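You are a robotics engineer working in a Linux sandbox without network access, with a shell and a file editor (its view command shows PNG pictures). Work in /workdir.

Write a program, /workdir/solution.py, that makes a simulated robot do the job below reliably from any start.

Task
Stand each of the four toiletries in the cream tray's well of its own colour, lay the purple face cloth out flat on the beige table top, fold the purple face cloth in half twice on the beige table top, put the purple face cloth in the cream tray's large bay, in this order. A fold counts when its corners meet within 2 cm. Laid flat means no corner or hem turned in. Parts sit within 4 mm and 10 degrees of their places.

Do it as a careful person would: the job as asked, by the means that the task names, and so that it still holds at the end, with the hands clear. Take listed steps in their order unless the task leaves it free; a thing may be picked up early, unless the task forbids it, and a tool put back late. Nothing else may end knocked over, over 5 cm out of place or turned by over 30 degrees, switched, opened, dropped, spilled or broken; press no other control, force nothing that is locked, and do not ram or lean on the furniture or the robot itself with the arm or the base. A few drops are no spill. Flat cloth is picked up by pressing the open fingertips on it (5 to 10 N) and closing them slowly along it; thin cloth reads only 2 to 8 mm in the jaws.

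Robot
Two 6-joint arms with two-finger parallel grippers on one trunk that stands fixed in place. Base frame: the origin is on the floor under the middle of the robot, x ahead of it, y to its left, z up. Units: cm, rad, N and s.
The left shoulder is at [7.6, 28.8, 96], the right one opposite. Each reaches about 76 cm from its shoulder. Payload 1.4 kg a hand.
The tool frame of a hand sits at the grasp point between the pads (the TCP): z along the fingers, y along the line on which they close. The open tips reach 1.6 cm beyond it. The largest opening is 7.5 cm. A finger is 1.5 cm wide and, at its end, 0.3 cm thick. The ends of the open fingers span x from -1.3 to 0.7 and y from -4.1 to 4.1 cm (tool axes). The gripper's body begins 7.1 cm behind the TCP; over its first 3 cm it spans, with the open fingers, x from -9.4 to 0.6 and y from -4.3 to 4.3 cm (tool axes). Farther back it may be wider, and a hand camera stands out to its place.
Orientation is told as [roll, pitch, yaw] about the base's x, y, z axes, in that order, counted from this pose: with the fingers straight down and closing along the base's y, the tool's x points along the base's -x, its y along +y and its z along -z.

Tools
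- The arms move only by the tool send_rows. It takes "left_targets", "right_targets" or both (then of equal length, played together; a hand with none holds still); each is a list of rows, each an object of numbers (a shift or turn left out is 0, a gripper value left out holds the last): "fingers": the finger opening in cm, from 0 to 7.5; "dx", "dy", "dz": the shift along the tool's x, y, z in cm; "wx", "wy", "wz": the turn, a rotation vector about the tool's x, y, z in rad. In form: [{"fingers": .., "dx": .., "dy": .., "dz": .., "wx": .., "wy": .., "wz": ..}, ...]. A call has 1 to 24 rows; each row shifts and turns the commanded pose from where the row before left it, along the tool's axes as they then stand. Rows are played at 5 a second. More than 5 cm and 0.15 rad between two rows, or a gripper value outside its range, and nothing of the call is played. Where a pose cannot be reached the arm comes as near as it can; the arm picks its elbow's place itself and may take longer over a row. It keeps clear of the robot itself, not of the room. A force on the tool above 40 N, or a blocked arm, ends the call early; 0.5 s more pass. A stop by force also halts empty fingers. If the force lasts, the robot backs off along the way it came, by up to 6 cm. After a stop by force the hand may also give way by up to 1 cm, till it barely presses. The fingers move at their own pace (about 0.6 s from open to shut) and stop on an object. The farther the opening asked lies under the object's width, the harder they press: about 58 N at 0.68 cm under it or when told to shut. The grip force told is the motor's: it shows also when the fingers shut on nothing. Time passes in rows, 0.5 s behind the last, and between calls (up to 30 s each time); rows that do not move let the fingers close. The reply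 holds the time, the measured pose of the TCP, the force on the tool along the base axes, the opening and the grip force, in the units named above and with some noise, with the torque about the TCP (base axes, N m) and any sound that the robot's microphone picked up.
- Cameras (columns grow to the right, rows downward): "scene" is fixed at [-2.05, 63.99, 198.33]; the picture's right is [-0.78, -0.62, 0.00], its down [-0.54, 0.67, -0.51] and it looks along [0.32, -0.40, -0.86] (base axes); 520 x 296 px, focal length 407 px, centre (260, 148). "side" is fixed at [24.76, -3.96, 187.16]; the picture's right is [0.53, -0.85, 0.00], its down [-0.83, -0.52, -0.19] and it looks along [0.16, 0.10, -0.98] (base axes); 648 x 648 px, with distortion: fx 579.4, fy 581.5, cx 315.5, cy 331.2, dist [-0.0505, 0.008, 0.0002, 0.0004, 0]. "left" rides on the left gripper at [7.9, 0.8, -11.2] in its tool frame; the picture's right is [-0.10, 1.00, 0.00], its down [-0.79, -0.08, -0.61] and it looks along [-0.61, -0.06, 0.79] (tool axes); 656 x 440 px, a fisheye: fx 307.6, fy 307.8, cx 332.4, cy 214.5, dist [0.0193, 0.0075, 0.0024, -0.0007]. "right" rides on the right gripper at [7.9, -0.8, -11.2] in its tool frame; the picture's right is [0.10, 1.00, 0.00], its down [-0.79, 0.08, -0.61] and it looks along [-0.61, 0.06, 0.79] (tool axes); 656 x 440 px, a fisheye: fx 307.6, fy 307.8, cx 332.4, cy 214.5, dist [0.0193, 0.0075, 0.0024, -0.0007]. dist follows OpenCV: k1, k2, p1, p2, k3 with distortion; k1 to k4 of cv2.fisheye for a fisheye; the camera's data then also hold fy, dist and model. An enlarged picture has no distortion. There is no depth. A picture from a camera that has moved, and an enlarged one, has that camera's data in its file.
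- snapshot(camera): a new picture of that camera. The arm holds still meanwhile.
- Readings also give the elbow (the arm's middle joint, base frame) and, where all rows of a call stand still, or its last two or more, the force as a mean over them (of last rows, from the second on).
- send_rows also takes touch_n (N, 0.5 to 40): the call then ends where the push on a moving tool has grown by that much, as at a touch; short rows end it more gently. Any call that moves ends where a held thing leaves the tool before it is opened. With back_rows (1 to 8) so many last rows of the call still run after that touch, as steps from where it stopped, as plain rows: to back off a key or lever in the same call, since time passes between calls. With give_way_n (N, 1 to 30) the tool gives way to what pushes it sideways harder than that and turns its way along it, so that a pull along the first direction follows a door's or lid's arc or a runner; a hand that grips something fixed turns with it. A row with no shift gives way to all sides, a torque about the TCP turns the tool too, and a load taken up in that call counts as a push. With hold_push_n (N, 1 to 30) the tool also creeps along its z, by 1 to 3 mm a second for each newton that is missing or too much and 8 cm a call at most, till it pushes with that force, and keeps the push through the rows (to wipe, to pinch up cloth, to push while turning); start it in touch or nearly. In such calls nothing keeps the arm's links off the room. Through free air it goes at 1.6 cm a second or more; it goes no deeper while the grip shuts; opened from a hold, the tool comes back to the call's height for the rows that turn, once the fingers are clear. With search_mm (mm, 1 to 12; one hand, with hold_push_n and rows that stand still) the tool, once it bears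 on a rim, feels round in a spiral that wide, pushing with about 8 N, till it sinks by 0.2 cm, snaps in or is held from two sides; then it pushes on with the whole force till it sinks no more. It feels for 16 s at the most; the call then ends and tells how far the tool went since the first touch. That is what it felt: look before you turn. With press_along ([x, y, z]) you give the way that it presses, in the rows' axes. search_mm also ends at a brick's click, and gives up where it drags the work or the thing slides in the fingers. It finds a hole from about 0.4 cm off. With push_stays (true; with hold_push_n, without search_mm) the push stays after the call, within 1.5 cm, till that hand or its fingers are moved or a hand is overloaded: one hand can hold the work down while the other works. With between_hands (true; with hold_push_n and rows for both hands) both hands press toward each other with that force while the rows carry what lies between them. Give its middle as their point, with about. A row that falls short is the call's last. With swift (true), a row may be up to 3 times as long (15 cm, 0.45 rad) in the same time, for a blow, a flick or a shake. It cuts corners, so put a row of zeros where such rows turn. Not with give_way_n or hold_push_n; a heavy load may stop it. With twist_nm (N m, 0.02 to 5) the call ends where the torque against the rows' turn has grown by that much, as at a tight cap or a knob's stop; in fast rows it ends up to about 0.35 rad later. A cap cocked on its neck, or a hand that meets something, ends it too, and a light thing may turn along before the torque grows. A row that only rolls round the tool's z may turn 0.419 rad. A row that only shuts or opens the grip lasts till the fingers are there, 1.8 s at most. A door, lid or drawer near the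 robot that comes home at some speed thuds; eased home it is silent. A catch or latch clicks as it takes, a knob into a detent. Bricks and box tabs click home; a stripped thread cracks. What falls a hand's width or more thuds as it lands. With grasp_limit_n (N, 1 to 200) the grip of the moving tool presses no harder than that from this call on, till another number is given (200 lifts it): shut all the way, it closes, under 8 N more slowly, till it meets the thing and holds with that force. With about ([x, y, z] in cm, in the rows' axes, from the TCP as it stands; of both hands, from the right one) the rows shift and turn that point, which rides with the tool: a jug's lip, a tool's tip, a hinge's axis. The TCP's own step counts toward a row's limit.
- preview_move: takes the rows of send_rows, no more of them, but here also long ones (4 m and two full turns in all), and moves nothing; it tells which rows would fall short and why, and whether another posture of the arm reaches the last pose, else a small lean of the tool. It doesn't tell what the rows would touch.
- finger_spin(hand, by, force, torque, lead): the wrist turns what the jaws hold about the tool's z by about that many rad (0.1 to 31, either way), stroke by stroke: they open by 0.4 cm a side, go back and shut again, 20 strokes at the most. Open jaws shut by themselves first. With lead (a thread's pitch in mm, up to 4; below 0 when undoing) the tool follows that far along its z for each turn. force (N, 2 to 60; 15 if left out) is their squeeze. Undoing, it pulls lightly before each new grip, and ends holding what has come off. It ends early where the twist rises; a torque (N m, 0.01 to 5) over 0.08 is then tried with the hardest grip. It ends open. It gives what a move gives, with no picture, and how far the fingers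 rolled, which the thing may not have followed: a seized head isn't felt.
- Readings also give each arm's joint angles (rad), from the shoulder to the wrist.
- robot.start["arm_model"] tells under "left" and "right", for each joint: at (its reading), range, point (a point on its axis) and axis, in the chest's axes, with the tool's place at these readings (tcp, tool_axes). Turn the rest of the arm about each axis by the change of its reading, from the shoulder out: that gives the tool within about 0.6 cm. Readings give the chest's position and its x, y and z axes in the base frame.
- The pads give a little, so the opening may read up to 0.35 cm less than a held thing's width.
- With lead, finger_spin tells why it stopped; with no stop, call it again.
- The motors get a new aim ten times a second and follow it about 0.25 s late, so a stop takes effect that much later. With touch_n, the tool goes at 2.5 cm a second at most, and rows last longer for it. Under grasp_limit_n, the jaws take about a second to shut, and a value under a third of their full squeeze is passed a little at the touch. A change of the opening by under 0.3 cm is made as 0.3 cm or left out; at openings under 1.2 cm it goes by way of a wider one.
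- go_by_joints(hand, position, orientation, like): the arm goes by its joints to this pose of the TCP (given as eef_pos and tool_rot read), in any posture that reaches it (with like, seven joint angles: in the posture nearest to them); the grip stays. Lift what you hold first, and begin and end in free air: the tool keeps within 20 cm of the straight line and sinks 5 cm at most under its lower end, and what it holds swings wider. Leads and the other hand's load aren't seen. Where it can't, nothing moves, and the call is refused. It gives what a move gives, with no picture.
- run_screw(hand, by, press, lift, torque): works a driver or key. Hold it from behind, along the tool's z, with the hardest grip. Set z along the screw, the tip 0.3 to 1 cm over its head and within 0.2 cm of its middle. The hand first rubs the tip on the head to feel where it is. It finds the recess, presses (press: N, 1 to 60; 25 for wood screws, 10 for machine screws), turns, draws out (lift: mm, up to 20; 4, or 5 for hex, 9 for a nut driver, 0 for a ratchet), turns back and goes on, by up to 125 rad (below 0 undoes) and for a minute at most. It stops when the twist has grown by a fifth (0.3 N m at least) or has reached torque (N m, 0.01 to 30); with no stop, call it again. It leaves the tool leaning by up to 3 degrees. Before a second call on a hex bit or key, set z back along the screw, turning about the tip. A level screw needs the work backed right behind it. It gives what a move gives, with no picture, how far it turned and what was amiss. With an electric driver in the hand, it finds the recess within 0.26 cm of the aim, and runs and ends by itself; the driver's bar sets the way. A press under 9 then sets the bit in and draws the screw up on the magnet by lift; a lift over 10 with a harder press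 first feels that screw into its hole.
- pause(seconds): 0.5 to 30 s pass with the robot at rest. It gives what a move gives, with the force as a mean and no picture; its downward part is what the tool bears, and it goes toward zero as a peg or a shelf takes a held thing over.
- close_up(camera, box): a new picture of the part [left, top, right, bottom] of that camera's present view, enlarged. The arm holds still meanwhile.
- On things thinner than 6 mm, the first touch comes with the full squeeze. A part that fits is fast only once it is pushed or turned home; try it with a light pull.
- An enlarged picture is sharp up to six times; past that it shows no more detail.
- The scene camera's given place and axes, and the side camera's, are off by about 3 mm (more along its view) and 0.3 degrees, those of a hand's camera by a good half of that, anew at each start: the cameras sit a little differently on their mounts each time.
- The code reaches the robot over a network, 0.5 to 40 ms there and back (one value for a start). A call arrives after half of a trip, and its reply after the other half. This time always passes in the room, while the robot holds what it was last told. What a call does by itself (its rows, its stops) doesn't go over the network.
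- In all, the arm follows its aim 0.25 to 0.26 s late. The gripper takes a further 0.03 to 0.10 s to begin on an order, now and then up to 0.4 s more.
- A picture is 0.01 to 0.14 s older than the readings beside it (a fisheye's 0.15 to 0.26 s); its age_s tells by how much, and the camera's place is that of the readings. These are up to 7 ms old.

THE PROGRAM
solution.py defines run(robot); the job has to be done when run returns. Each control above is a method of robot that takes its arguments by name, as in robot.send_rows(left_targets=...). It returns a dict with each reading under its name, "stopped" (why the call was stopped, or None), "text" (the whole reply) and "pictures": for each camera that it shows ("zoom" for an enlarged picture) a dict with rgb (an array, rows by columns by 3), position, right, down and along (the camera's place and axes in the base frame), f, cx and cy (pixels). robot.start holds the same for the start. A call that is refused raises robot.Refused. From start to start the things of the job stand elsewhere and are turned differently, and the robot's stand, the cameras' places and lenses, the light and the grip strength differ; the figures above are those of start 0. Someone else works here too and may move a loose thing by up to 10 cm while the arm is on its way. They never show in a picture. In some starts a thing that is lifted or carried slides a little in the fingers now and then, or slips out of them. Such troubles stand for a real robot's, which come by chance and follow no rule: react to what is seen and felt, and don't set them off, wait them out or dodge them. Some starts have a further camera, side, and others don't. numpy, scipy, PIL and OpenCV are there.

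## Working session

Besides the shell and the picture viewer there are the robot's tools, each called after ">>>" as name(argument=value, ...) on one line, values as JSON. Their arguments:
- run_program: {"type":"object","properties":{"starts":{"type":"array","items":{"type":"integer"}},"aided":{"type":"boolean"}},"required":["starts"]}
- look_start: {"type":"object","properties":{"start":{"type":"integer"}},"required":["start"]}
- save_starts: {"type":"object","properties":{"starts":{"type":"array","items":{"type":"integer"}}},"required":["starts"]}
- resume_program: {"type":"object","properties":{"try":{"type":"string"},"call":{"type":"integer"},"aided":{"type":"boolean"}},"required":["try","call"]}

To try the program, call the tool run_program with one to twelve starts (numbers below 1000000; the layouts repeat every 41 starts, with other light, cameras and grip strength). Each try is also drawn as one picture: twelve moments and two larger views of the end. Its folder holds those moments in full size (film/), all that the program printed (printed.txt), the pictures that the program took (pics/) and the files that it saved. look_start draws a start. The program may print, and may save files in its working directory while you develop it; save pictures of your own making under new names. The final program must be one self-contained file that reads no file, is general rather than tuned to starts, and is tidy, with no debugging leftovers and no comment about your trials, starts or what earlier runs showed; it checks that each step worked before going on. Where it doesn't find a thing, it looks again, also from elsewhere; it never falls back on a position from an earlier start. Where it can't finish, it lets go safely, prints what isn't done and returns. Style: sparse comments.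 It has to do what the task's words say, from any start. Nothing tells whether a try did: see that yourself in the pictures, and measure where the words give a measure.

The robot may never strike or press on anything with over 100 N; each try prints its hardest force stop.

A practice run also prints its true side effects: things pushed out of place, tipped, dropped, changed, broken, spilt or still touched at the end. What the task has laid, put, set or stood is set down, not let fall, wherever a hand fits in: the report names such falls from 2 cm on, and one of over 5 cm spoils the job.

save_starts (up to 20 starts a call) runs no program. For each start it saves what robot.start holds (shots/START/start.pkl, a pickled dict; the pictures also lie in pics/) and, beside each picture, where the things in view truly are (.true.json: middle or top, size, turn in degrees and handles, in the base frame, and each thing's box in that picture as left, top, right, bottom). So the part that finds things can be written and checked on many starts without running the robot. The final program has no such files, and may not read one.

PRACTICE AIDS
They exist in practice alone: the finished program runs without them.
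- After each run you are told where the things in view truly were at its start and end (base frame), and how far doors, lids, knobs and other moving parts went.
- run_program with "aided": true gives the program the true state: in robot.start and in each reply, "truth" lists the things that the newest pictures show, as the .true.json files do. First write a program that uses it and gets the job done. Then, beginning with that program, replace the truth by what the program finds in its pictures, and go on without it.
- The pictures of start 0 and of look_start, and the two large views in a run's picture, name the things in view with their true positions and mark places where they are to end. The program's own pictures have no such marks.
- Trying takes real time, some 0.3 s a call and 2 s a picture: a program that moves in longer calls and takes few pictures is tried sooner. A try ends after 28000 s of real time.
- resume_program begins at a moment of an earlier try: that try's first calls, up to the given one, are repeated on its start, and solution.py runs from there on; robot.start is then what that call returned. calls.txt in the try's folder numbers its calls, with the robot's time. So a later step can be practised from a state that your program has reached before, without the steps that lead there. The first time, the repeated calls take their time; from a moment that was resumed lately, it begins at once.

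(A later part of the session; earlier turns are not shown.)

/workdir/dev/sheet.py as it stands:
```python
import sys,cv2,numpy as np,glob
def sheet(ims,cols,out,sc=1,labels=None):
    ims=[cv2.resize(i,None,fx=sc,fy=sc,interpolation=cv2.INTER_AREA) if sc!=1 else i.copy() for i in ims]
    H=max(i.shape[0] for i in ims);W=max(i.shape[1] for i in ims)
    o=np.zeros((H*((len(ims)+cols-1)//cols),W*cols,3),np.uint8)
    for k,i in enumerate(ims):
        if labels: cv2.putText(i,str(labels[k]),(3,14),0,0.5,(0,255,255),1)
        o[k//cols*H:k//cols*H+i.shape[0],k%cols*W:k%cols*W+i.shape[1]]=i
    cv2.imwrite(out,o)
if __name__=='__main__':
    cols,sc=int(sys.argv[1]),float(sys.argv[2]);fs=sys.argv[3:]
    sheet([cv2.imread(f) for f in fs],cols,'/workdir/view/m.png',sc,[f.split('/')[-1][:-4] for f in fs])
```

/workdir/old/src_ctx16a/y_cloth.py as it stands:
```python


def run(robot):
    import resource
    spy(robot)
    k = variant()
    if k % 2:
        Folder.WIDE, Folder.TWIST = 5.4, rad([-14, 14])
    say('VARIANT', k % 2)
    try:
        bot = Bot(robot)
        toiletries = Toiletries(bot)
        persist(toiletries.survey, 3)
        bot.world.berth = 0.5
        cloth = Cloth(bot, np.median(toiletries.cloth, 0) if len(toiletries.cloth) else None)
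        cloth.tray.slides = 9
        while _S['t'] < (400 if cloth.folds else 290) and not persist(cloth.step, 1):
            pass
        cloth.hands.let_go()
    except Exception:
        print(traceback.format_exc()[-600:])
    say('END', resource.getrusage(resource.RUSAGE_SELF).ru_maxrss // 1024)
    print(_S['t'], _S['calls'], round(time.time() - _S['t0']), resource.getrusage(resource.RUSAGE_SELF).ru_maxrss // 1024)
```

```bash
cd /workdir && for r in 410 412 419 443 445 446 448; do echo "== $r"; awk '/ neat /{f=1} f{print} /laid/{if(f) n++} n&&/STAGE/{exit}' runs/076_start$r/log.txt | grep -v "still\| look \|shape\|OUTLINE" | tail -16 | cut -c1-250; done
```

```text
== 410
482.8   send 269 [('r', 10, [16.48, -45.78, 99.05], 7.5, [0.0, 1.0, -3.0])] 
485.8   send 270 [('l', 10, [31.31, -6.16, 82.91], 7.5, [-3.0, 5.0, 0.0])] 
487.8   send 272 [('l', 2, [31.42, -6.3, 80.69], 7.2, [0.0, 1.0, 0.0])] 
489.8   send 273 [('l', 6, [31.21, -6.27, 76.69], 7.18, [3.0, -7.0, 6.0])] 
497.6   send 274 [('l', 11, [32.42, -5.01, 76.26], 0.84, [-1.0, -1.0, 6.0])] 
497.6  SCOOP [('l', 0.84, 4.6, -46, 5, [-1.0, -1.0, 6.0])] [[32.4, -4.5, 74.9], [33.9, -6.1, 74.7], [31.4, -5.3, 77.8], [31.5, -5.0, 78.2]]
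500.8   send 275 [('l', 24, [36.69, -1.03, 95.12], 0.82, [3.0, -8.0, 1.0])] row 10 (row 10: joint 4 at its end (1 is at the shoulder); short by 2.5 cm and 0.0 rad)
506.4   send 276 [('l', 24, [51.22, 26.77, 106.42], 0.8, [1.0, -0.0, 0.0])] 
508.4   send 277 [('l', 6, [52.45, 33.62, 106.75], 0.8, [0.0, -0.0, -0.0])] 
514.4   send 279 [('l', 21, [50.04, 27.01, 78.82], 0.8, [-1.0, 0.0, 1.0])] 
514.4  laid [('l', [0.8, 0.6, 77.5])] [[50.2, 27.0, 77.3], [51.6, 25.5, 77.9], [48.8, 27.4, 80.3], [48.9, 27.8, 80.5]]
516.0   send 280 [('l', 4, [50.8, 22.86, 79.7], 5.0, [-3.0, 1.0, 1.0])] 
517.5   send 281 [('l', 3, [50.67, 22.82, 86.5], 5.0, [1.0, 0.0, -2.0])] 
522.9   send 282 [('l', 22, [42.65, 45.05, 100.97], 7.5, [0.0, -0.0, -1.0]), ('r', 22, [32.62, 10.0, 101.59], 7.5, [-3.0, -6.0, -3.0])] 
526.2   send 285 [('l', 4, [46.97, 45.85, 101.47], 7.5, [-1.0, -1.0, -1.0]), ('r', 4, [36.87, 7.81, 100.77], 7.5, [-1.0, -2.0, -1.0])] 
526.2 STAGE 287 2 None 0 [0.9, 1.3, 2.1, 2.2, 3.3, 3.9] [[46.9, 22.9, 75.2], [48.6, 21.6, 76.1], [46.6, 24.2, 76.4], [46.8, 25.1, 77.1]]
== 412
341.6   send 198 [('l', 11, [32.53, 11.66, 76.52], 5.38, [1.0, -0.0, 0.0])] stopped in row 3 (left hand): the force on the tool passed its limit at 40 N (the readings are from after the 
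342.6   send 199 [('l', 2, [32.62, 11.58, 76.47], 5.38, [-8.0, 1.0, 16.0])] 
343.6   send 200 [('l', 11, [32.56, 11.7, 76.48], 4.68, [-0.0, -0.0, 0.0])] stopped in row 3 (left hand): the force on the tool passed its limit at 40 N (the readings are from after the 
344.5   send 201 [('l', 2, [32.76, 11.52, 76.42], 4.72, [-5.0, 0.0, 8.0])] 
352.3   send 202 [('l', 11, [34.76, 9.82, 76.33], 0.86, [-2.0, 2.0, 5.0])] 
352.3  SCOOP [('l', 0.86, 5.5, -136, 0, [-2.0, 2.0, 5.0])] [[34.5, 10.1, 77.4], [34.4, 10.8, 77.7], [35.1, 9.9, 75.3], [35.3, 10.0, 75.0]]
357.7   send 203 [('l', 24, [42.58, 19.99, 104.94], 0.82, [4.0, -2.0, 2.0])] 
366.1   send 204 [('l', 14, [39.36, 35.38, 105.51], 0.82, [-1.0, -0.0, -1.0])] 
372.4   send 206 [('l', 21, [35.05, 27.47, 77.65], 0.82, [1.0, 1.0, 2.0])] 
372.4  laid [('l', [0.0, -0.1, 76.3])] [[34.5, 27.7, 78.6], [34.4, 27.0, 78.8], [35.0, 28.0, 76.5], [34.9, 28.3, 76.2]]
374.5   send 207 [('l', 4, [35.9, 22.16, 77.61], 5.03, [-1.0, 1.0, 1.0])] 
375.9   send 208 [('l', 3, [35.73, 22.37, 84.38], 5.03, [0.0, -0.0, -3.0])] 
382.0   send 209 [('l', 24, [27.35, 47.3, 100.81], 7.49, [1.0, 1.0, -1.0]), ('r', 24, [23.62, 12.11, 100.94], 7.45, [2.0, 10.0, 3.0])] 
383.0   send 210 [('l', 1, [27.36, 47.29, 100.81], 7.49, [0.0, 0.0, -1.0]), ('r', 1, [23.57, 12.11, 100.88], 7.45, [0.0, 2.0, 1.0])] 
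386.7   send 213 [('l', 5, [31.39, 51.43, 101.29], 7.49, [-2.0, -2.0, -1.0]), ('r', 5, [31.43, 7.41, 101.08], 7.45, [-1.0, -1.0, -0.0])] 
386.7 STAGE 215 2 2 1 [0.4, 0.6, 0.9, 1.3, 1.5, 1.9] [[33.9, 25.9, 77.0], [33.1, 25.5, 76.3], [33.3, 25.8, 74.7], [33.9, 27.2, 74.7]]
== 419
330.2   send 186 [('l', 10, [35.03, -0.12, 82.73], 7.47, [-3.0, 4.0, -0.0])] 
331.5   send 188 [('l', 2, [35.19, -0.6, 80.65], 7.19, [-0.0, 1.0, 0.0])] 
333.1   send 189 [('l', 5, [34.99, -0.88, 76.67], 7.16, [4.0, -5.0, 5.0])] 
335.8   send 190 [('l', 11, [36.22, 0.66, 76.32], 0.78, [-1.0, -0.0, 6.0])] 
335.8  SCOOP [('l', 0.78, 4.7, -42, 0, [-1.0, -0.0, 6.0])] [[35.8, 1.7, 74.9], [36.1, 1.3, 75.0], [36.1, 0.0, 77.3], [35.7, 1.3, 76.9]]
338.2   send 191 [('l', 24, [39.88, 4.72, 94.82], 0.78, [-2.0, 2.0, -2.0])] row 9 (row 9: joint 4 at its end (1 is at the shoulder); short by 0.7 cm and 0.0 rad)
339.1   send 192 [('l', 24, [40.1, 5.26, 95.67], 0.78, [1.0, -3.0, -2.0])] row 1 (row 1: joint 4 at its end (1 is at the shoulder); short by 1.1 cm and 0.0 rad)
344.4   send 193 [('l', 24, [52.13, 46.61, 105.66], 0.71, [5.0, 0.0, 3.0])] 
347.5   send 194 [('l', 13, [42.89, 68.09, 105.95], 0.71, [1.0, 1.0, -0.0])] 
353.8   send 196 [('l', 21, [39.74, 63.32, 78.28], 0.71, [-3.0, -4.0, 3.0])] 
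353.8  laid [('l', [0.7, 0.4, 77.1])] [[34.5, 66.0, 75.0], [40.4, 63.5, 76.8], [39.6, 62.6, 79.2], [39.4, 63.8, 78.5]]
355.2   send 197 [('l', 4, [34.9, 62.44, 78.59], 4.99, [2.0, 3.0, -1.0])] 
356.4   send 198 [('l', 3, [34.75, 62.34, 85.49], 4.99, [2.0, 1.0, -3.0])] 
358.9   send 199 [('l', 10, [32.99, 64.46, 101.32], 7.5, [-2.0, -3.0, -2.0])] 
361.6   send 201 [('l', 4, [38.64, 59.49, 101.07], 7.5, [-1.0, -1.0, -1.0])] 
361.6 STAGE 202 2 None 0 [0.6, 2.1, 2.3, 5.3, 5.6, 7.2] [[34.5, 66.0, 75.0], [37.9, 61.9, 74.7], [38.2, 59.8, 75.9], [38.5, 62.1, 78.2]]
== 443
312.6   send 185 [('l', 19, [35.25, 18.33, 82.89], 7.49, [1.0, 1.0, 2.0])] 
314.0   send 187 [('l', 2, [34.22, 18.19, 80.71], 7.2, [0.0, -0.0, 0.0])] 
315.6   send 188 [('l', 5, [34.28, 18.15, 76.5], 7.18, [-4.0, 2.0, 16.0])] 
317.1   send 189 [('l', 11, [33.13, 19.76, 76.23], 2.63, [-3.0, 0.0, 5.0])] stopped in row 6 (left hand): the force on the tool passed its limit at 46 N (the readings are from after the 
318.3   send 190 [('l', 3, [35.06, 17.85, 75.94], 2.63, [-9.0, 4.0, 15.0])] 
321.3   send 191 [('l', 11, [36.97, 16.21, 76.13], 0.75, [-1.0, 1.0, 5.0])] 
321.3  SCOOP [('l', 0.75, 6.3, -136, 0, [-1.0, 1.0, 5.0])] [[37.4, 15.8, 74.9], [37.2, 16.1, 76.6], [37.5, 17.1, 76.9], [37.1, 16.4, 76.1]]
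326.7   send 192 [('l', 24, [42.34, 27.11, 104.32], 0.73, [5.0, -2.0, 4.0])] 
330.1   send 193 [('l', 14, [39.03, 40.22, 105.04], 0.73, [-4.0, 0.0, -3.0])] 
336.2   send 195 [('l', 21, [43.05, 32.77, 77.66], 0.73, [-1.0, 1.0, 4.0])] 
336.2  laid [('l', [0.0, 0.2, 76.3])] [[43.3, 33.9, 76.3], [42.6, 33.0, 77.9], [42.6, 32.5, 78.2], [43.3, 33.1, 77.4]]
337.5   send 196 [('l', 4, [47.48, 30.42, 77.31], 5.02, [-7.0, 2.0, 2.0])] 
339.0   send 197 [('l', 3, [47.59, 30.27, 83.55], 5.02, [-3.0, 1.0, -2.0])] 
344.4   send 198 [('l', 24, [29.58, 53.02, 100.93], 7.49, [1.0, 0.0, 1.0]), ('r', 24, [15.81, -10.6, 100.94], 7.49, [3.0, 1.0, -0.0])] 
347.6   send 199 [('l', 9, [29.59, 53.01, 100.94], 7.49, [1.0, 1.0, 0.0]), ('r', 9, [26.04, 10.8, 101.45], 7.49, [-1.0, -6.0, -3.0])] 
347.6 STAGE 201 2 None 1 [0.9, 1.0, 1.1, 1.6, 1.7, 2.3] [[47.3, 31.7, 76.4], [45.8, 31.0, 78.8], [45.7, 30.0, 77.7], [46.6, 30.3, 77.3]]
== 445
425.4   send 233 [('l', 2, [33.88, 16.84, 80.79], 7.18, [0.0, 1.0, -0.0])] 
427.3   send 234 [('l', 5, [33.99, 16.66, 76.54], 7.16, [-2.0, 3.0, 15.0])] 
429.1   send 235 [('l', 11, [32.87, 17.91, 76.35], 3.56, [-0.0, 2.0, 2.0])] stopped in row 6 (left hand): the force on the tool passed its limit at 41 N (the readings are from after the 
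430.6   send 236 [('l', 3, [33.33, 17.44, 76.08], 3.59, [-6.0, 11.0, 22.0])] 
431.9   send 237 [('l', 11, [33.7, 17.15, 76.38], 2.65, [0.0, -1.0, 1.0])] stopped in row 3 (left hand): the force on the tool passed its limit at 40 N (the readings are from after the 
433.1   send 238 [('l', 2, [34.63, 16.1, 76.04], 2.65, [-1.0, 2.0, 4.0])] 
436.4   send 239 [('l', 11, [35.69, 15.2, 76.22], 0.7, [-1.0, 1.0, 7.0])] 
436.4  SCOOP [('l', 0.7, 5.3, 48, 0, [-1.0, 1.0, 7.0])] [[35.4, 14.3, 75.0], [35.4, 15.4, 77.3], [36.2, 16.2, 76.6], [36.6, 15.9, 75.4]]
442.1   send 240 [('l', 24, [43.51, 26.17, 105.51], 0.7, [-6.0, 0.0, -4.0])] 
444.9   send 241 [('l', 10, [39.92, 41.6, 105.62], 0.7, [-4.0, -3.0, -4.0])] 
450.9   send 243 [('l', 21, [35.29, 49.19, 78.19], 0.68, [-1.0, -0.0, 2.0])] 
450.9  laid [('l', [0.0, 0.2, 76.7])] [[34.9, 48.1, 76.8], [35.1, 49.0, 79.0], [36.0, 49.7, 78.4], [36.3, 49.5, 77.1]]
452.5   send 244 [('l', 4, [29.73, 50.26, 78.3], 5.0, [2.0, 2.0, -1.0])] 
453.9   send 245 [('l', 3, [29.56, 50.17, 85.3], 5.0, [-2.0, -4.0, -0.0])] 
456.6   send 246 [('l', 8, [29.0, 42.22, 101.13], 7.51, [1.0, 1.0, 1.0])] 
456.6 STAGE 247 2 2 1 [0.2, 0.6, 1.3, 1.4, 1.8, 1.8] [[31.8, 50.0, 75.7], [32.4, 50.0, 77.7], [33.2, 51.2, 76.9], [33.3, 51.0, 76.2]]
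== 446
545.5  SCOOP [('l', 0.75, 5.7, 48, 0, [-2.0, 2.0, 5.0])] [[34.2, 3.6, 76.7], [34.4, 4.8, 77.3], [35.4, 4.4, 75.0], [35.9, 5.0, 75.0]]
551.2   send 328 [('l', 24, [47.58, 15.49, 105.53], 0.73, [-4.0, -0.0, -2.0])] 
555.0   send 329 [('l', 13, [48.78, 33.09, 105.95], 0.73, [-5.0, -2.0, -4.0])] 
560.8   send 331 [('l', 21, [42.01, 38.41, 78.02], 0.73, [0.0, -0.0, 2.0])] 
560.8  laid [('l', [0.3, 0.3, 76.6])] [[41.5, 37.6, 78.4], [41.5, 38.8, 79.1], [42.7, 38.5, 76.8], [43.1, 39.2, 76.9]]
562.5   send 332 [('l', 4, [36.38, 38.1, 77.99], 4.98, [4.0, 2.0, -2.0])] 
563.9   send 333 [('l', 3, [36.19, 38.08, 84.85], 4.98, [-1.0, 0.0, -2.0])] 
566.8   send 334 [('r', 10, [28.44, -33.4, 98.07], 7.5, [-1.0, 0.0, -0.0])] 
571.3   send 336 [('l', 14, [40.13, 22.82, 97.91], 7.48, [0.0, 0.0, -1.0])] 
571.3 seated 337 blue [ 0.06 -0.04 -0.11] [0.57 0.   1.   1.  ]
571.3 seated 337 green [ 0.14  0.06 -0.06] [0.29 0.   1.   0.96]
571.3 seated 337 orange [ 0.09 -0.14 -0.06] [0.43 0.   1.   0.95]
571.3 seated 337 pink [ 0.05  0.05 -0.09] [0.   0.   1.   0.96]
575.7   send 338 [('l', 12, [16.67, 46.08, 99.04], 7.48, [2.0, 2.0, 1.0])] 
578.0   send 339 [('r', 7, [16.56, -46.09, 98.89], 7.5, [1.0, -1.0, 1.0])] 
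578.0 END [0.3, 1.6, 1.8, 2.9, 3.4, 3.7] [[39.2, 38.7, 77.7], [39.7, 41.6, 77.4], [38.0, 42.2, 75.8], [38.2, 42.0, 75.3]] {'blue': ([-0.1, -0.1], 74.4), 'orange': ([-0.0, -0.1], 74.4), 'pink': ([-0.0, 0.1], 74.4), 'green': ([0.0, 0.2], 74.4)}
== 448
352.0   send 199 [('l', 3, [33.53, 13.4, 80.67], 7.2, [-2.0, 3.0, 1.0])] 
353.8   send 200 [('l', 5, [33.59, 13.18, 76.65], 7.2, [-2.0, 1.0, 14.0])] 
355.8   send 201 [('l', 11, [32.2, 14.74, 76.47], 2.68, [-2.0, 1.0, 6.0])] stopped in row 6 (left hand): the force on the tool passed its limit at 46 N (the readings are from after the 
357.4   send 202 [('l', 4, [33.92, 13.3, 76.08], 2.7, [-11.0, 5.0, 22.0])] 
360.5   send 203 [('l', 11, [36.39, 11.15, 76.26], 0.75, [-3.0, 2.0, 7.0])] 
360.5  SCOOP [('l', 0.75, 6.5, -133, 0, [-3.0, 2.0, 7.0])] [[37.3, 11.4, 74.8], [36.6, 11.4, 76.7], [36.7, 12.2, 77.0], [36.8, 11.8, 76.0]]
366.2   send 204 [('l', 24, [43.63, 26.79, 104.34], 0.7, [-1.0, 0.0, -2.0])] 
369.6   send 205 [('l', 13, [35.99, 43.11, 104.67], 0.7, [1.0, -0.0, -0.0])] 
375.6   send 207 [('l', 21, [30.68, 36.24, 77.53], 0.7, [0.0, 1.0, 3.0])] 
375.6  laid [('l', [0.5, 0.3, 76.0])] [[29.9, 31.3, 75.0], [30.3, 36.7, 77.7], [29.9, 36.5, 78.2], [30.1, 36.6, 77.1]]
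377.2   send 208 [('l', 4, [30.51, 31.06, 77.09], 4.99, [-2.0, 2.0, 1.0])] 
378.6   send 209 [('l', 3, [30.39, 31.11, 83.72], 4.99, [-3.0, -1.0, -2.0])] 
384.9   send 210 [('l', 24, [23.45, 55.23, 100.68], 7.49, [1.0, -2.0, -0.0]), ('r', 24, [11.57, -12.8, 100.06], 7.49, [2.0, 3.0, 1.0])] 
388.1   send 211 [('l', 12, [23.45, 55.24, 100.69], 7.49, [-0.0, -1.0, -1.0]), ('r', 12, [19.33, 12.74, 101.08], 7.49, [-0.0, -4.0, -2.0])] 
391.4   send 214 [('l', 4, [28.15, 58.26, 101.03], 7.49, [-3.0, -4.0, -2.0]), ('r', 4, [24.34, 14.88, 101.07], 7.49, [-2.0, -7.0, -3.0])] 
391.4 STAGE 216 2 2 1 [0.8, 1.5, 1.6, 3.1, 3.8, 4.2] [[30.5, 29.5, 75.0], [30.0, 33.7, 76.7], [28.7, 32.9, 76.4], [29.2, 32.3, 75.8]]
```

```bash
cd /workdir; ls runs | cut -c1-3 | uniq -c | tail -15; ls old; ls dev
```

```text
      1 062
      1 063
      1 064
      1 065
      1 066
      1 067
     12 068
     11 069
     10 070
     10 071
     11 072
     10 073
     11 074
      1 075
     11 076
base.py
exp1.py
exp2.py
exp3.py
exp4.py
exp5.py
exp6.py
exp7.py
exp8.py
exp9.py
expc.py
f_bot_enlarge.py
geo.py
i_hands_peek.py
motion0.py
src_ctx10
src_ctx11_under
src_ctx12
src_ctx13
src_ctx14
src_ctx15
src_ctx16a
src_ctx17a
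src_ctx18a
src_ctx19a
src_ctx19b
src_ctx4
src_ctx6
src_ctx8
src_ctx9
bot.py
cal.py
calib0.pkl
calib0.py
calib1.py
cam0.py
crop.py
ed.py
ev.sh
f1.py
f2.py
f3.py
f4.py
f5.py
f6.py
fake.py
fakecloth.py
fakelab.py
fin.py
finds.py
glob0.pkl
glob0.py
glob1.py
glob2.py
glob3.py
held.py
kin0.py
last.sh
layouts.pkl
layouts.py
lib.py
lie.py
lie2.py
lie3.py
maps.py
mid.py
mont.py
pinchstat.py
place.py
plot.py
post.py
post2.py
ringfit.py
seefit.py
shape.py
sheet.py
sift0.py
story.py
summ.py
t.py
t0.py
t1.py
t2.py
t3.py
t4.py
t5.py
t6.py
t7.py
t8.py
t9.py
trayfit.py
undef.py
views.pkl
vs.py
zoom.py
zr.py
zs.py
```

```bash
cd /workdir && python3 dev/sheet.py 7 1 $(for r in 410 412 419 443 445 446 448; do k=$(grep -B4 " neat " runs/076_start$r/log.txt | grep OUTLINE | tail -1 | awk '{print $3}'); printf "runs/076_start$r/c%02d_o.png " $k; done) runs/076_start410/c15_o.png runs/076_start412/c11_o.png runs/076_start419/c12_o.png runs/076_start443/c07_o.png runs/076_start445/c13_o.png runs/076_start448/c11_o.png
```

```text
(no output)
```

View /workdir/view/m.png

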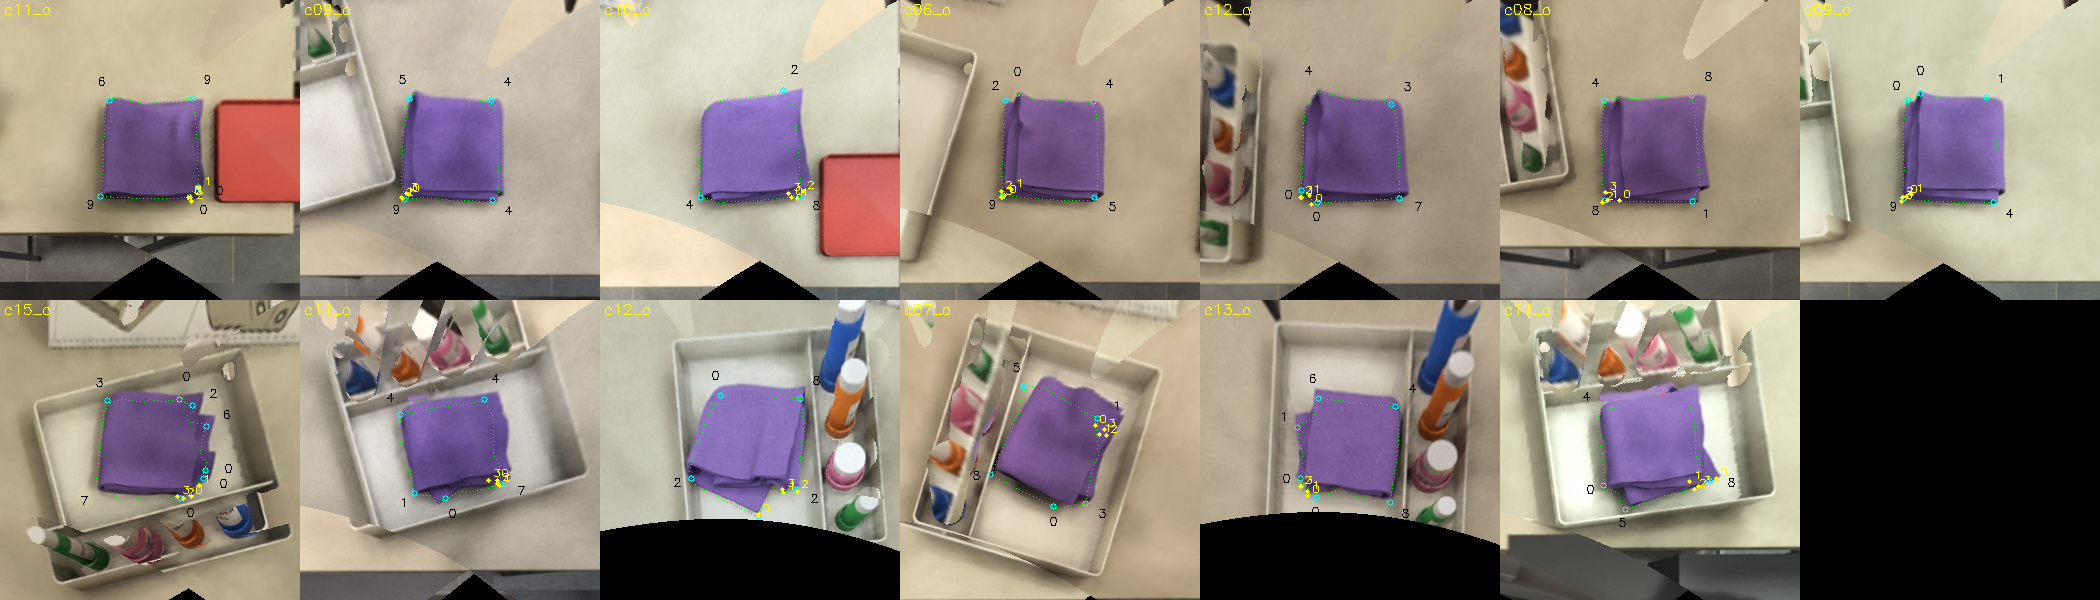

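```bash
cd /workdir; cat src/y_cloth.py; for r in $(ls runs | grep ^073); do echo "== $r"; grep "SCOOP\|TRIAL\|VARI\|RESULT\|laid\|stopped in\|STAGE" runs/$r/log.txt | tail -n +5| cut -c1-200 | head -0; done; grep -v "send\| look " runs/073_start$(ls runs | grep ^073 | head -1 | sed 's/.*start//')/log.txt | tail -30 | cut -c1-200
```

```text
SC = dict(C1=Scoop(2.5, 3.8, 7.0, rad([17, 24]), 1.0), C2=Scoop(2.7, 5.2, 7.0, rad([17, 24]), 1.0), E1=Scoop(2.3, 2.9, 7.0, rad([17, 24]), 1.0))


def stack_trial(cloth, kind):
    bot, hands, folder = cloth.bot, cloth.hands, cloth.folder
    o = cloth.look(); q = near_and_far(o.box()[0]); mid = q.mean((0, 1))
    say('STACK', kind, 'area', o.area / CLOTH_SIDE ** 2, *fold2(cloth.side))
    if kind is None:
        return
    sc = hands.SCOOPS[4] = SC[kind]
    opn, loop = q[:, 1 - cloth.side], q[:, cloth.side]
    hands.AT_CORNER = kind[0] == 'C'
    if kind[0] == 'E':
        along = unit(loop[0] - opn[0]); edge = opn[0] + 4.2 * along
        inward = left_of(along) * np.sign(left_of(along) @ (mid - edge))
        lift, lay = [(0.5, 78), (2, 83), (4, 90), (5, 96)], [(7.5, 91.5), (6.5, 85.5), (3.3, 80.3), (1, 77.4), (0, 76.2)]
    else:
        edge = opn[0]; inward = unit(unit(loop[0] - opn[0]) + unit(opn[1] - opn[0]))
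        lift, lay = [(0.5, 78), (2, 83), (5, 90), (7, 97)], [(9, 93.5), (8, 87), (4, 81), (1.3, 77.6), (0, 76.2)]
    stops = [(sc.start, z, sc.rolls[0], sc.opening) for z in (75.5, 81)] + [(sc.end + s, z, sc.rolls[1], 1) for s, z in lift[:3] + [(-3, 76)]]
    options = []
    for arm, side in itertools.product(bot.arms, (1, -1)):
        c = hands.leans(arm, edge, inward, side, stops)
        options.append((c.min() + 0.3 * (arm is bot.right), arm, tool(bearing(inward) + side * np.pi / 2, LEANS[c.argmin()])))
    cost, arm, R = min(options, key=lambda x: x[0])
    say('PLAN', arm.name, [round(float(x[0]), 2) for x in options], edge, inward)
    if not np.isfinite(cost):
        raise Trouble('no plan')
    bot.make_way(arm, edge)
    hands.scoop(arm, edge, inward, R, 4)
    at, R = arm.tip[:2], rolled(R, inward, max(sc.rolls[1], rad(30)))
    end = at + (sc.start + sc.opening / 2 - sc.end) * 0.5 * inward + [(33.5 - edge[0]) * 0.7, 0]
    hands.carry({arm: [by_tip(lifted(at + s * inward, z), R) for s, z in lift]}, 3.0, 4)
    bot.look(arm)
    say(' HUNG', 'view', _S['n'], (corners() - arm.tip).round(1).tolist(), {a: b for a, b in _S['T']['purple face cloth'].items() if a in ('centre', 'size', 'corners')})
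    hands.carry({arm: [by_tip(lifted(end + s * inward, z - 0.4), R) for s, z in lay]}, 2.0, 1)
    say(' DOWN', (corners() - arm.tip).round(1).tolist())
    hands.slip_out(arm, -3 * inward, 5.0)
    cloth.centre = end + 5 * inward


def run(robot):
    spy(robot)
    k = variant()
    say('VARIANT', k)
    try:
        bot = Bot(robot)
        toiletries = Toiletries(bot)
        persist(toiletries.survey, 3)
        bot.world.berth = 0.5
        cloth = Cloth(bot, np.median(toiletries.cloth, 0) if len(toiletries.cloth) else None)
        cloth.tray.slides = 9
        real = cloth.even
        cloth.even = lambda o: real(o) or True
        while _S['t'] < (260 if cloth.folds else 215) and cloth.folds < 2:
            persist(cloth.step, 1)
        if cloth.folds == 2:
            trials = ['C1', 'C2', 'E1'] if k % 2 else ['C2', 'C1', 'E1']
            for j in range(8):
                if _S['t'] < 275:
                    persist(lambda: stack_trial(cloth, trials[(j + 2 * (k % 5 == 4)) % 3]), 1)
                    cloth.hands.let_go()
            stack_trial(cloth, None)
        cloth.hands.let_go()
    except Exception:
        print(traceback.format_exc()[-600:])
    print(_S['t'], _S['calls'], round(time.time() - _S['t0']))
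== 073_start334
== 073_start338
== 073_start339
== 073_start340
== 073_start356
== 073_start357
== 073_start359
== 073_start361
== 073_start362
== 073_start363
157.2 PLAN left [1.38, 0.43, 0.83, inf] [33.16 10.18] [ 1.   -0.07]
174.4  SCOOP [('l', 0.84, 3.9, -94, 0, [-1.0, 1.0, 5.0])] [[35.6, 12.4, 75.7], [36.4, 12.6, 78.3], [35.9, 14.0, 77.5], [34.0, 12.6, 75.2]]
177.7  HUNG view 31 [[-1.4, 2.4, 0.2], [-0.7, 2.6, 2.8], [-1.0, 4.1, 2.1], [-2.9, 2.7, -0.3]] {'centre': [41.1, 7.7, 90.0], 'corners': [[44.8, 13.8, 86.2], [39.9, 15.4, 85.4], [34.6, 4.1, 93.2], [43.1
181.7  DOWN [[-1.3, 2.9, 0.1], [-0.5, 3.1, 2.8], [-1.1, 4.5, 1.9], [-2.8, 3.1, -0.4]]
187.9 OUTLINE 12 seen 1.0 area 0.26 open 0.26 [[36.1, 14.6, 74.3], [36.6, 14.2, 76.5], [36.4, 15.3, 75.6], [34.8, 15.1, 74.6]] call 104
187.9 STACK C1 area 0.26 L1 [36.1, 14.6, 74.3] L2..4 [[-1.3, 0.5, 74.6], [0.3, 0.7, 75.6], [0.5, -0.4, 76.5]] spread 2.0
187.9 PLAN left [0.47, 0.56, 1.05, inf] [35.27 14.9 ] [ 0.7  -0.72]
204.3  SCOOP [('l', 0.81, 4.6, 44, 0, [-2.0, 1.0, 5.0])] [[38.3, 12.8, 75.1], [37.9, 12.9, 77.1], [38.0, 13.5, 77.1], [37.7, 12.3, 75.3]]
207.6  HUNG view 35 [[0.0, 0.6, 0.1], [-0.6, 0.8, 2.1], [-0.4, 1.3, 2.0], [-0.6, 0.1, 0.2]] {'centre': [42.9, 7.1, 89.2], 'corners': [[48.9, 13.8, 88.4], [42.1, 15.0, 88.4], [34.9, 5.3, 88.5], [45.8, 
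211.7  DOWN [[-0.2, 0.5, 0.2], [-0.8, 0.7, 2.1], [-0.6, 1.2, 2.0], [-0.8, 0.0, 0.3]]
217.7 OUTLINE 13 seen 1.0 area 0.26 open 0.26 [[35.3, 14.7, 75.4], [35.6, 13.9, 77.7], [35.7, 15.1, 76.9], [34.6, 15.3, 75.6]] call 121
217.7 STACK C2 area 0.26 L1 [35.3, 14.7, 75.4] L2..4 [[-0.7, 0.6, 75.6], [0.4, 0.4, 76.9], [0.3, -0.8, 77.7]] spread 1.7
217.7 PLAN left [0.46, 0.57, 1.05, inf] [35.18 14.71] [ 0.67 -0.74]
235.2  SCOOP [('l', 0.84, 5.8, 42, 0, [-1.0, 1.0, 5.0])] [[37.8, 12.4, 75.5], [37.4, 12.7, 77.7], [37.8, 13.1, 77.2], [37.3, 12.0, 75.6]]
238.5  HUNG view 39 [[-0.6, 0.3, 0.5], [-1.1, 0.7, 2.7], [-0.7, 1.1, 2.2], [-1.1, -0.1, 0.6]] {'centre': [42.5, 6.6, 89.3], 'corners': [[47.9, 13.2, 88.3], [42.7, 14.9, 88.4], [34.4, 4.8, 88.0], [46.5
242.5  DOWN [[-0.9, 0.2, 0.6], [-1.5, 0.7, 2.8], [-1.0, 1.1, 2.2], [-1.4, -0.1, 0.7]]
248.4 OUTLINE 14 seen 1.0 area 0.26 open 0.26 [[34.5, 15.1, 74.3], [34.8, 14.1, 77.4], [34.8, 15.1, 76.2], [33.5, 14.5, 74.6]] call 139
248.4 STACK E1 area 0.26 L1 [34.5, 15.1, 74.3] L2..4 [[-1.0, -0.6, 74.6], [0.3, 0.0, 76.2], [0.3, -1.0, 77.4]] spread 1.4
248.4 PLAN left [0.85, 0.44, 0.82, inf] [33.75 10.56] [ 0.99 -0.12]
264.2  SCOOP [('l', 0.87, 4.1, -97, 0, [-2.0, 1.0, 7.0])] [[35.0, 13.7, 75.9], [36.9, 13.3, 79.1], [36.2, 14.9, 78.1], [34.0, 12.9, 76.5]]
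267.5  HUNG view 43 [[-2.8, 3.6, 0.6], [-0.7, 3.5, 3.9], [-1.1, 5.1, 2.9], [-3.7, 2.9, 1.1]] {'centre': [41.9, 8.0, 90.9], 'corners': [[45.3, 13.6, 87.2], [40.4, 15.8, 84.9], [35.7, 4.6, 94.4], [44.6,
271.6  DOWN [[-2.1, 4.5, 0.3], [-0.9, 3.9, 3.9], [-1.6, 5.4, 2.6], [-3.3, 3.5, 0.6]]
277.9 OUTLINE 15 seen 1.0 area 0.25 open 0.25 [[38.8, 16.4, 74.4], [36.2, 14.2, 76.4], [37.0, 15.5, 75.6], [35.9, 16.0, 74.3]] call 155
277.9 STACK C1 area 0.25 L1 [38.8, 16.4, 74.4] L2..4 [[-2.9, -0.4, 74.3], [-1.8, -0.9, 75.6], [-2.6, -2.2, 76.4]] spread 3.4
277.9 PLAN left [0.46, 0.57, 1.14, inf] [36.16 15.88] [ 0.68 -0.73]
291.2  SCOOP [('l', 0.81, 5.0, 43, 0, [-1.0, 1.0, 7.0])] [[40.2, 14.7, 75.2], [37.9, 13.2, 78.3], [38.8, 13.8, 77.4], [38.9, 12.7, 75.1]]
294.5  HUNG view 47 [[0.5, 1.8, 0.0], [-1.9, 0.4, 3.1], [-0.9, 0.9, 2.2], [-0.8, -0.2, -0.1]] {'centre': [43.8, 7.3, 90.1], 'corners': [[50.3, 12.8, 90.4], [46.1, 16.1, 88.4], [35.5, 7.5, 89.8], [45.2
298.5  DOWN [[0.3, 1.8, 0.1], [-2.1, 0.4, 3.1], [-1.1, 0.9, 2.2], [-0.9, -0.3, -0.0]]
304.5 OUTLINE 16 seen 1.0 area 0.24 open 0.24 [[38.0, 15.9, 75.3], [34.4, 13.8, 76.8], [36.1, 14.9, 76.5], [36.0, 14.9, 74.3]] call 170
304.5 STACK None area 0.24 L1 [38.0, 15.9, 75.3] L2..4 [[-2.0, -1.0, 74.3], [-1.9, -1.0, 76.5], [-3.6, -2.1, 76.8]] spread 4.2
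```

```bash
cd /workdir && for r in $(ls runs | grep ^073); do echo "== $r"; grep "STACK\|HUNG\|SCOOP\|stopped in" runs/$r/log.txt | awk '/STACK/{f=1} f' | sed -E "s/\{'centre.*//; s/area.*spread/spread/; s/\] \[\[.*\]\]$/]/; s/send .*stopped in.*limit at ([0-9]+).*/F\1/; s/view [0-9]+ //; s/^[ 0-9.]+//" | tr '\n' ' ' | sed 's/STACK/\n  STACK/g; s/, /,/g'; echo; done; for r in 412 443 445 448 446; do grep -B5 -A0 "SCOOP" runs/076_start$r/log.txt | grep -c stopped; done
```

```text
== 073_start334

  STACK E1 spread 2.1 F40 F40 SCOOP [('l',0.84,3.9,-94,0,[-1.0,1.0,5.0])] HUNG [[-1.4,2.4,0.2],[-0.7,2.6,2.8],[-1.0,4.1,2.1],[-2.9,2.7,-0.3]]  
  STACK C1 spread 2.0 F40 F40 SCOOP [('l',0.81,4.6,44,0,[-2.0,1.0,5.0])] HUNG [[0.0,0.6,0.1],[-0.6,0.8,2.1],[-0.4,1.3,2.0],[-0.6,0.1,0.2]]  
  STACK C2 spread 1.7 F40 F40 SCOOP [('l',0.84,5.8,42,0,[-1.0,1.0,5.0])] HUNG [[-0.6,0.3,0.5],[-1.1,0.7,2.7],[-0.7,1.1,2.2],[-1.1,-0.1,0.6]]  
  STACK E1 spread 1.4 F40 SCOOP [('l',0.87,4.1,-97,0,[-2.0,1.0,7.0])] HUNG [[-2.8,3.6,0.6],[-0.7,3.5,3.9],[-1.1,5.1,2.9],[-3.7,2.9,1.1]]  
  STACK C1 spread 3.4 F40 SCOOP [('l',0.81,5.0,43,0,[-1.0,1.0,7.0])] HUNG [[0.5,1.8,0.0],[-1.9,0.4,3.1],[-0.9,0.9,2.2],[-0.8,-0.2,-0.1]]  
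  STACK None spread 4.2 
== 073_start338

== 073_start339

  STACK E1 spread 2.1 SCOOP [('l',0.79,3.3,-86,5,[-3.0,3.0,7.0])] HUNG [[-1.6,-2.6,-0.2],[-1.8,-4.0,0.7],[-1.2,-4.2,1.3],[-0.9,-2.7,1.8]]  
  STACK C2 spread 1.8 SCOOP [('l',0.77,4.7,-31,30,[-1.0,-3.0,5.0])] HUNG [[-7.4,-8.7,-22.3],[-3.4,-10.0,-21.9],[-2.7,-0.0,1.7],[-2.9,-1.0,3.4]]  
  STACK C1 spread 5.9 
  STACK E1 spread 5.9 SCOOP [('l',0.62,2.9,-84,10,[-2.0,0.0,6.0])] HUNG [[-0.2,-0.6,-0.8],[-1.0,-3.0,1.4],[9.2,-4.9,-16.3],[6.8,-2.5,-20.2]]  
  STACK C2 spread 13.0 SCOOP [('l',0.89,4.8,-46,25,[-2.0,3.0,4.0])] HUNG [[-3.2,1.8,-0.0],[-1.1,0.6,-1.6],[5.1,1.8,-19.1],[-5.9,10.1,-22.1]]  
  STACK C1 spread 16.5 SCOOP [('l',0.86,3.5,-67,20,[-1.0,-0.0,5.0])] HUNG [[-1.1,1.5,-0.0],[-0.5,-0.5,-2.4],[5.1,1.9,-19.2],[-7.4,8.3,-22.4]]  
  STACK None spread 15.2 
== 073_start340

== 073_start356

  STACK C2 spread 1.7 SCOOP [('l',0.82,6.5,45,0,[-3.0,2.0,7.0])] HUNG [[-1.1,-0.3,0.3],[-2.7,0.4,3.3],[-0.9,0.2,1.0],[-0.6,0.3,0.5]]  
  STACK C1 spread 2.6 SCOOP [('l',0.81,4.8,46,0,[-3.0,2.0,6.0])] HUNG [[-0.5,-0.1,-0.2],[-2.2,-0.2,2.9],[-0.6,0.6,1.2],[-0.1,0.6,0.3]]  
  STACK E1 spread 2.8 SCOOP [('l',1.22,3.9,-95,0,[-2.0,0.0,7.0])] HUNG [[-1.4,3.1,-1.3],[-2.1,2.5,1.6],[-2.0,3.4,1.2],[-1.3,3.1,-0.3]]  
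  STACK C2 spread 3.1 SCOOP [('l',0.75,6.5,-120,0,[-2.0,0.0,6.0])] HUNG [[-0.5,2.0,0.1],[-0.7,-0.4,0.0],[-0.2,1.5,0.8],[0.3,1.7,0.0]]  
  STACK C1 spread 3.0 SCOOP [('l',0.81,5.5,-121,0,[-1.0,1.0,6.0])] HUNG [[-0.7,2.1,0.1],[-0.6,-0.2,0.0],[-0.4,1.7,1.4],[-0.1,2.3,0.3]]  
  STACK None spread 3.4 
== 073_start357

  STACK C1 spread 2.7 F40 SCOOP [('r',0.73,4.9,-226,0,[-1.0,-1.0,4.0])] HUNG [[-0.4,-0.1,-0.0],[0.2,-1.0,0.2],[-0.0,-1.5,2.0],[-1.6,0.0,2.0]]  
  STACK C2 spread 3.1 SCOOP [('r',1.01,6.3,-225,0,[-3.0,-2.0,6.0])] HUNG [[-1.2,-0.6,1.6],[0.4,-2.1,1.1],[-0.0,-1.7,1.8],[-0.5,-0.6,1.7]]  
  STACK E1 spread 3.4 F40 SCOOP [('l',1.29,3.6,-74,10,[-1.0,0.0,7.0])] HUNG [[-3.1,-0.7,4.6],[-0.6,-4.6,1.5],[0.5,-4.8,2.2],[-0.4,-3.5,3.2]]  
  STACK C1 spread 7.5 F40 SCOOP [('r',0.53,5.4,-218,5,[-2.0,-2.0,6.0])] HUNG [[-2.1,-0.3,-0.1],[1.7,-3.2,1.7],[3.6,-3.3,2.1],[0.4,-2.2,2.7]]  
  STACK None spread 7.0 
== 073_start359

  STACK C1 spread 4.1 SCOOP [('l',0.62,3.5,-44,5,[-0.0,-3.0,6.0])] HUNG [[-2.5,0.2,1.7],[-1.0,0.0,0.1],[-0.0,-0.8,0.2],[1.8,-1.2,-0.1]]  
  STACK C2 spread 5.3 SCOOP [('l',0.7,4.7,-34,15,[-1.0,-3.0,6.0])] HUNG [[-2.3,0.2,1.7],[-2.7,-0.3,2.1],[0.2,-1.5,1.4],[2.6,-0.1,0.0]]  
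  STACK E1 spread 7.2 SCOOP [('l',0.16,2.4,-75,5,[-3.0,2.0,5.0])] 
  STACK C1 spread 7.2 
  STACK C2 spread 7.2 
  STACK E1 spread 7.2 F40 SCOOP [('l',0.23,2.9,-70,10,[-2.0,1.0,4.0])] 
  STACK C1 spread 6.8 
  STACK C2 spread 6.8 
  STACK None spread 6.8 
== 073_start361

  STACK C2 spread 2.7 SCOOP [('l',0.36,4.7,-45,20,[-1.0,-2.0,7.0])] HUNG [[-3.9,2.9,1.0],[-10.7,-3.4,-21.7],[-2.5,0.6,0.5],[-2.0,0.3,1.3]]  
  STACK C1 spread 3.7 F40 SCOOP [('l',0.65,3.8,-62,10,[-1.0,-1.0,5.0])] HUNG [[7.3,10.7,-22.2],[-1.2,0.7,-0.0],[-1.1,0.0,0.8],[-0.7,0.3,0.3]]  
  STACK E1 spread 23.1 SCOOP [('l',1.51,4.2,-102,0,[-2.0,2.0,7.0])] HUNG [[1.9,8.6,-15.5],[-1.9,-2.8,-0.8],[-2.5,-4.1,0.4],[-2.7,-2.8,4.0]]  
  STACK C2 spread 21.4 SCOOP [('l',0.85,5.7,-63,10,[-2.0,0.0,7.0])] HUNG [[8.2,9.2,-19.5],[-2.0,1.2,-0.5],[-1.2,0.7,-0.3],[-2.1,-0.1,2.7]]  
  STACK C1 spread 25.1 F40 SCOOP [('l',0.74,3.9,-58,15,[-1.0,-1.0,4.0])] HUNG [[10.2,8.0,-21.5],[-1.5,1.3,-0.3],[-0.5,0.3,-0.4],[-0.9,-1.3,2.0]]  
  STACK E1 spread 25.1 SCOOP [('l',0.87,3.5,-105,0,[-2.0,2.0,4.0])] HUNG [[8.7,8.6,-19.0],[-0.4,-0.4,-0.6],[-1.8,-2.2,-0.7],[-1.7,-3.2,1.2]]  
  STACK None spread 22.1 
== 073_start362

== 073_start363

2
1
2
1
2
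```

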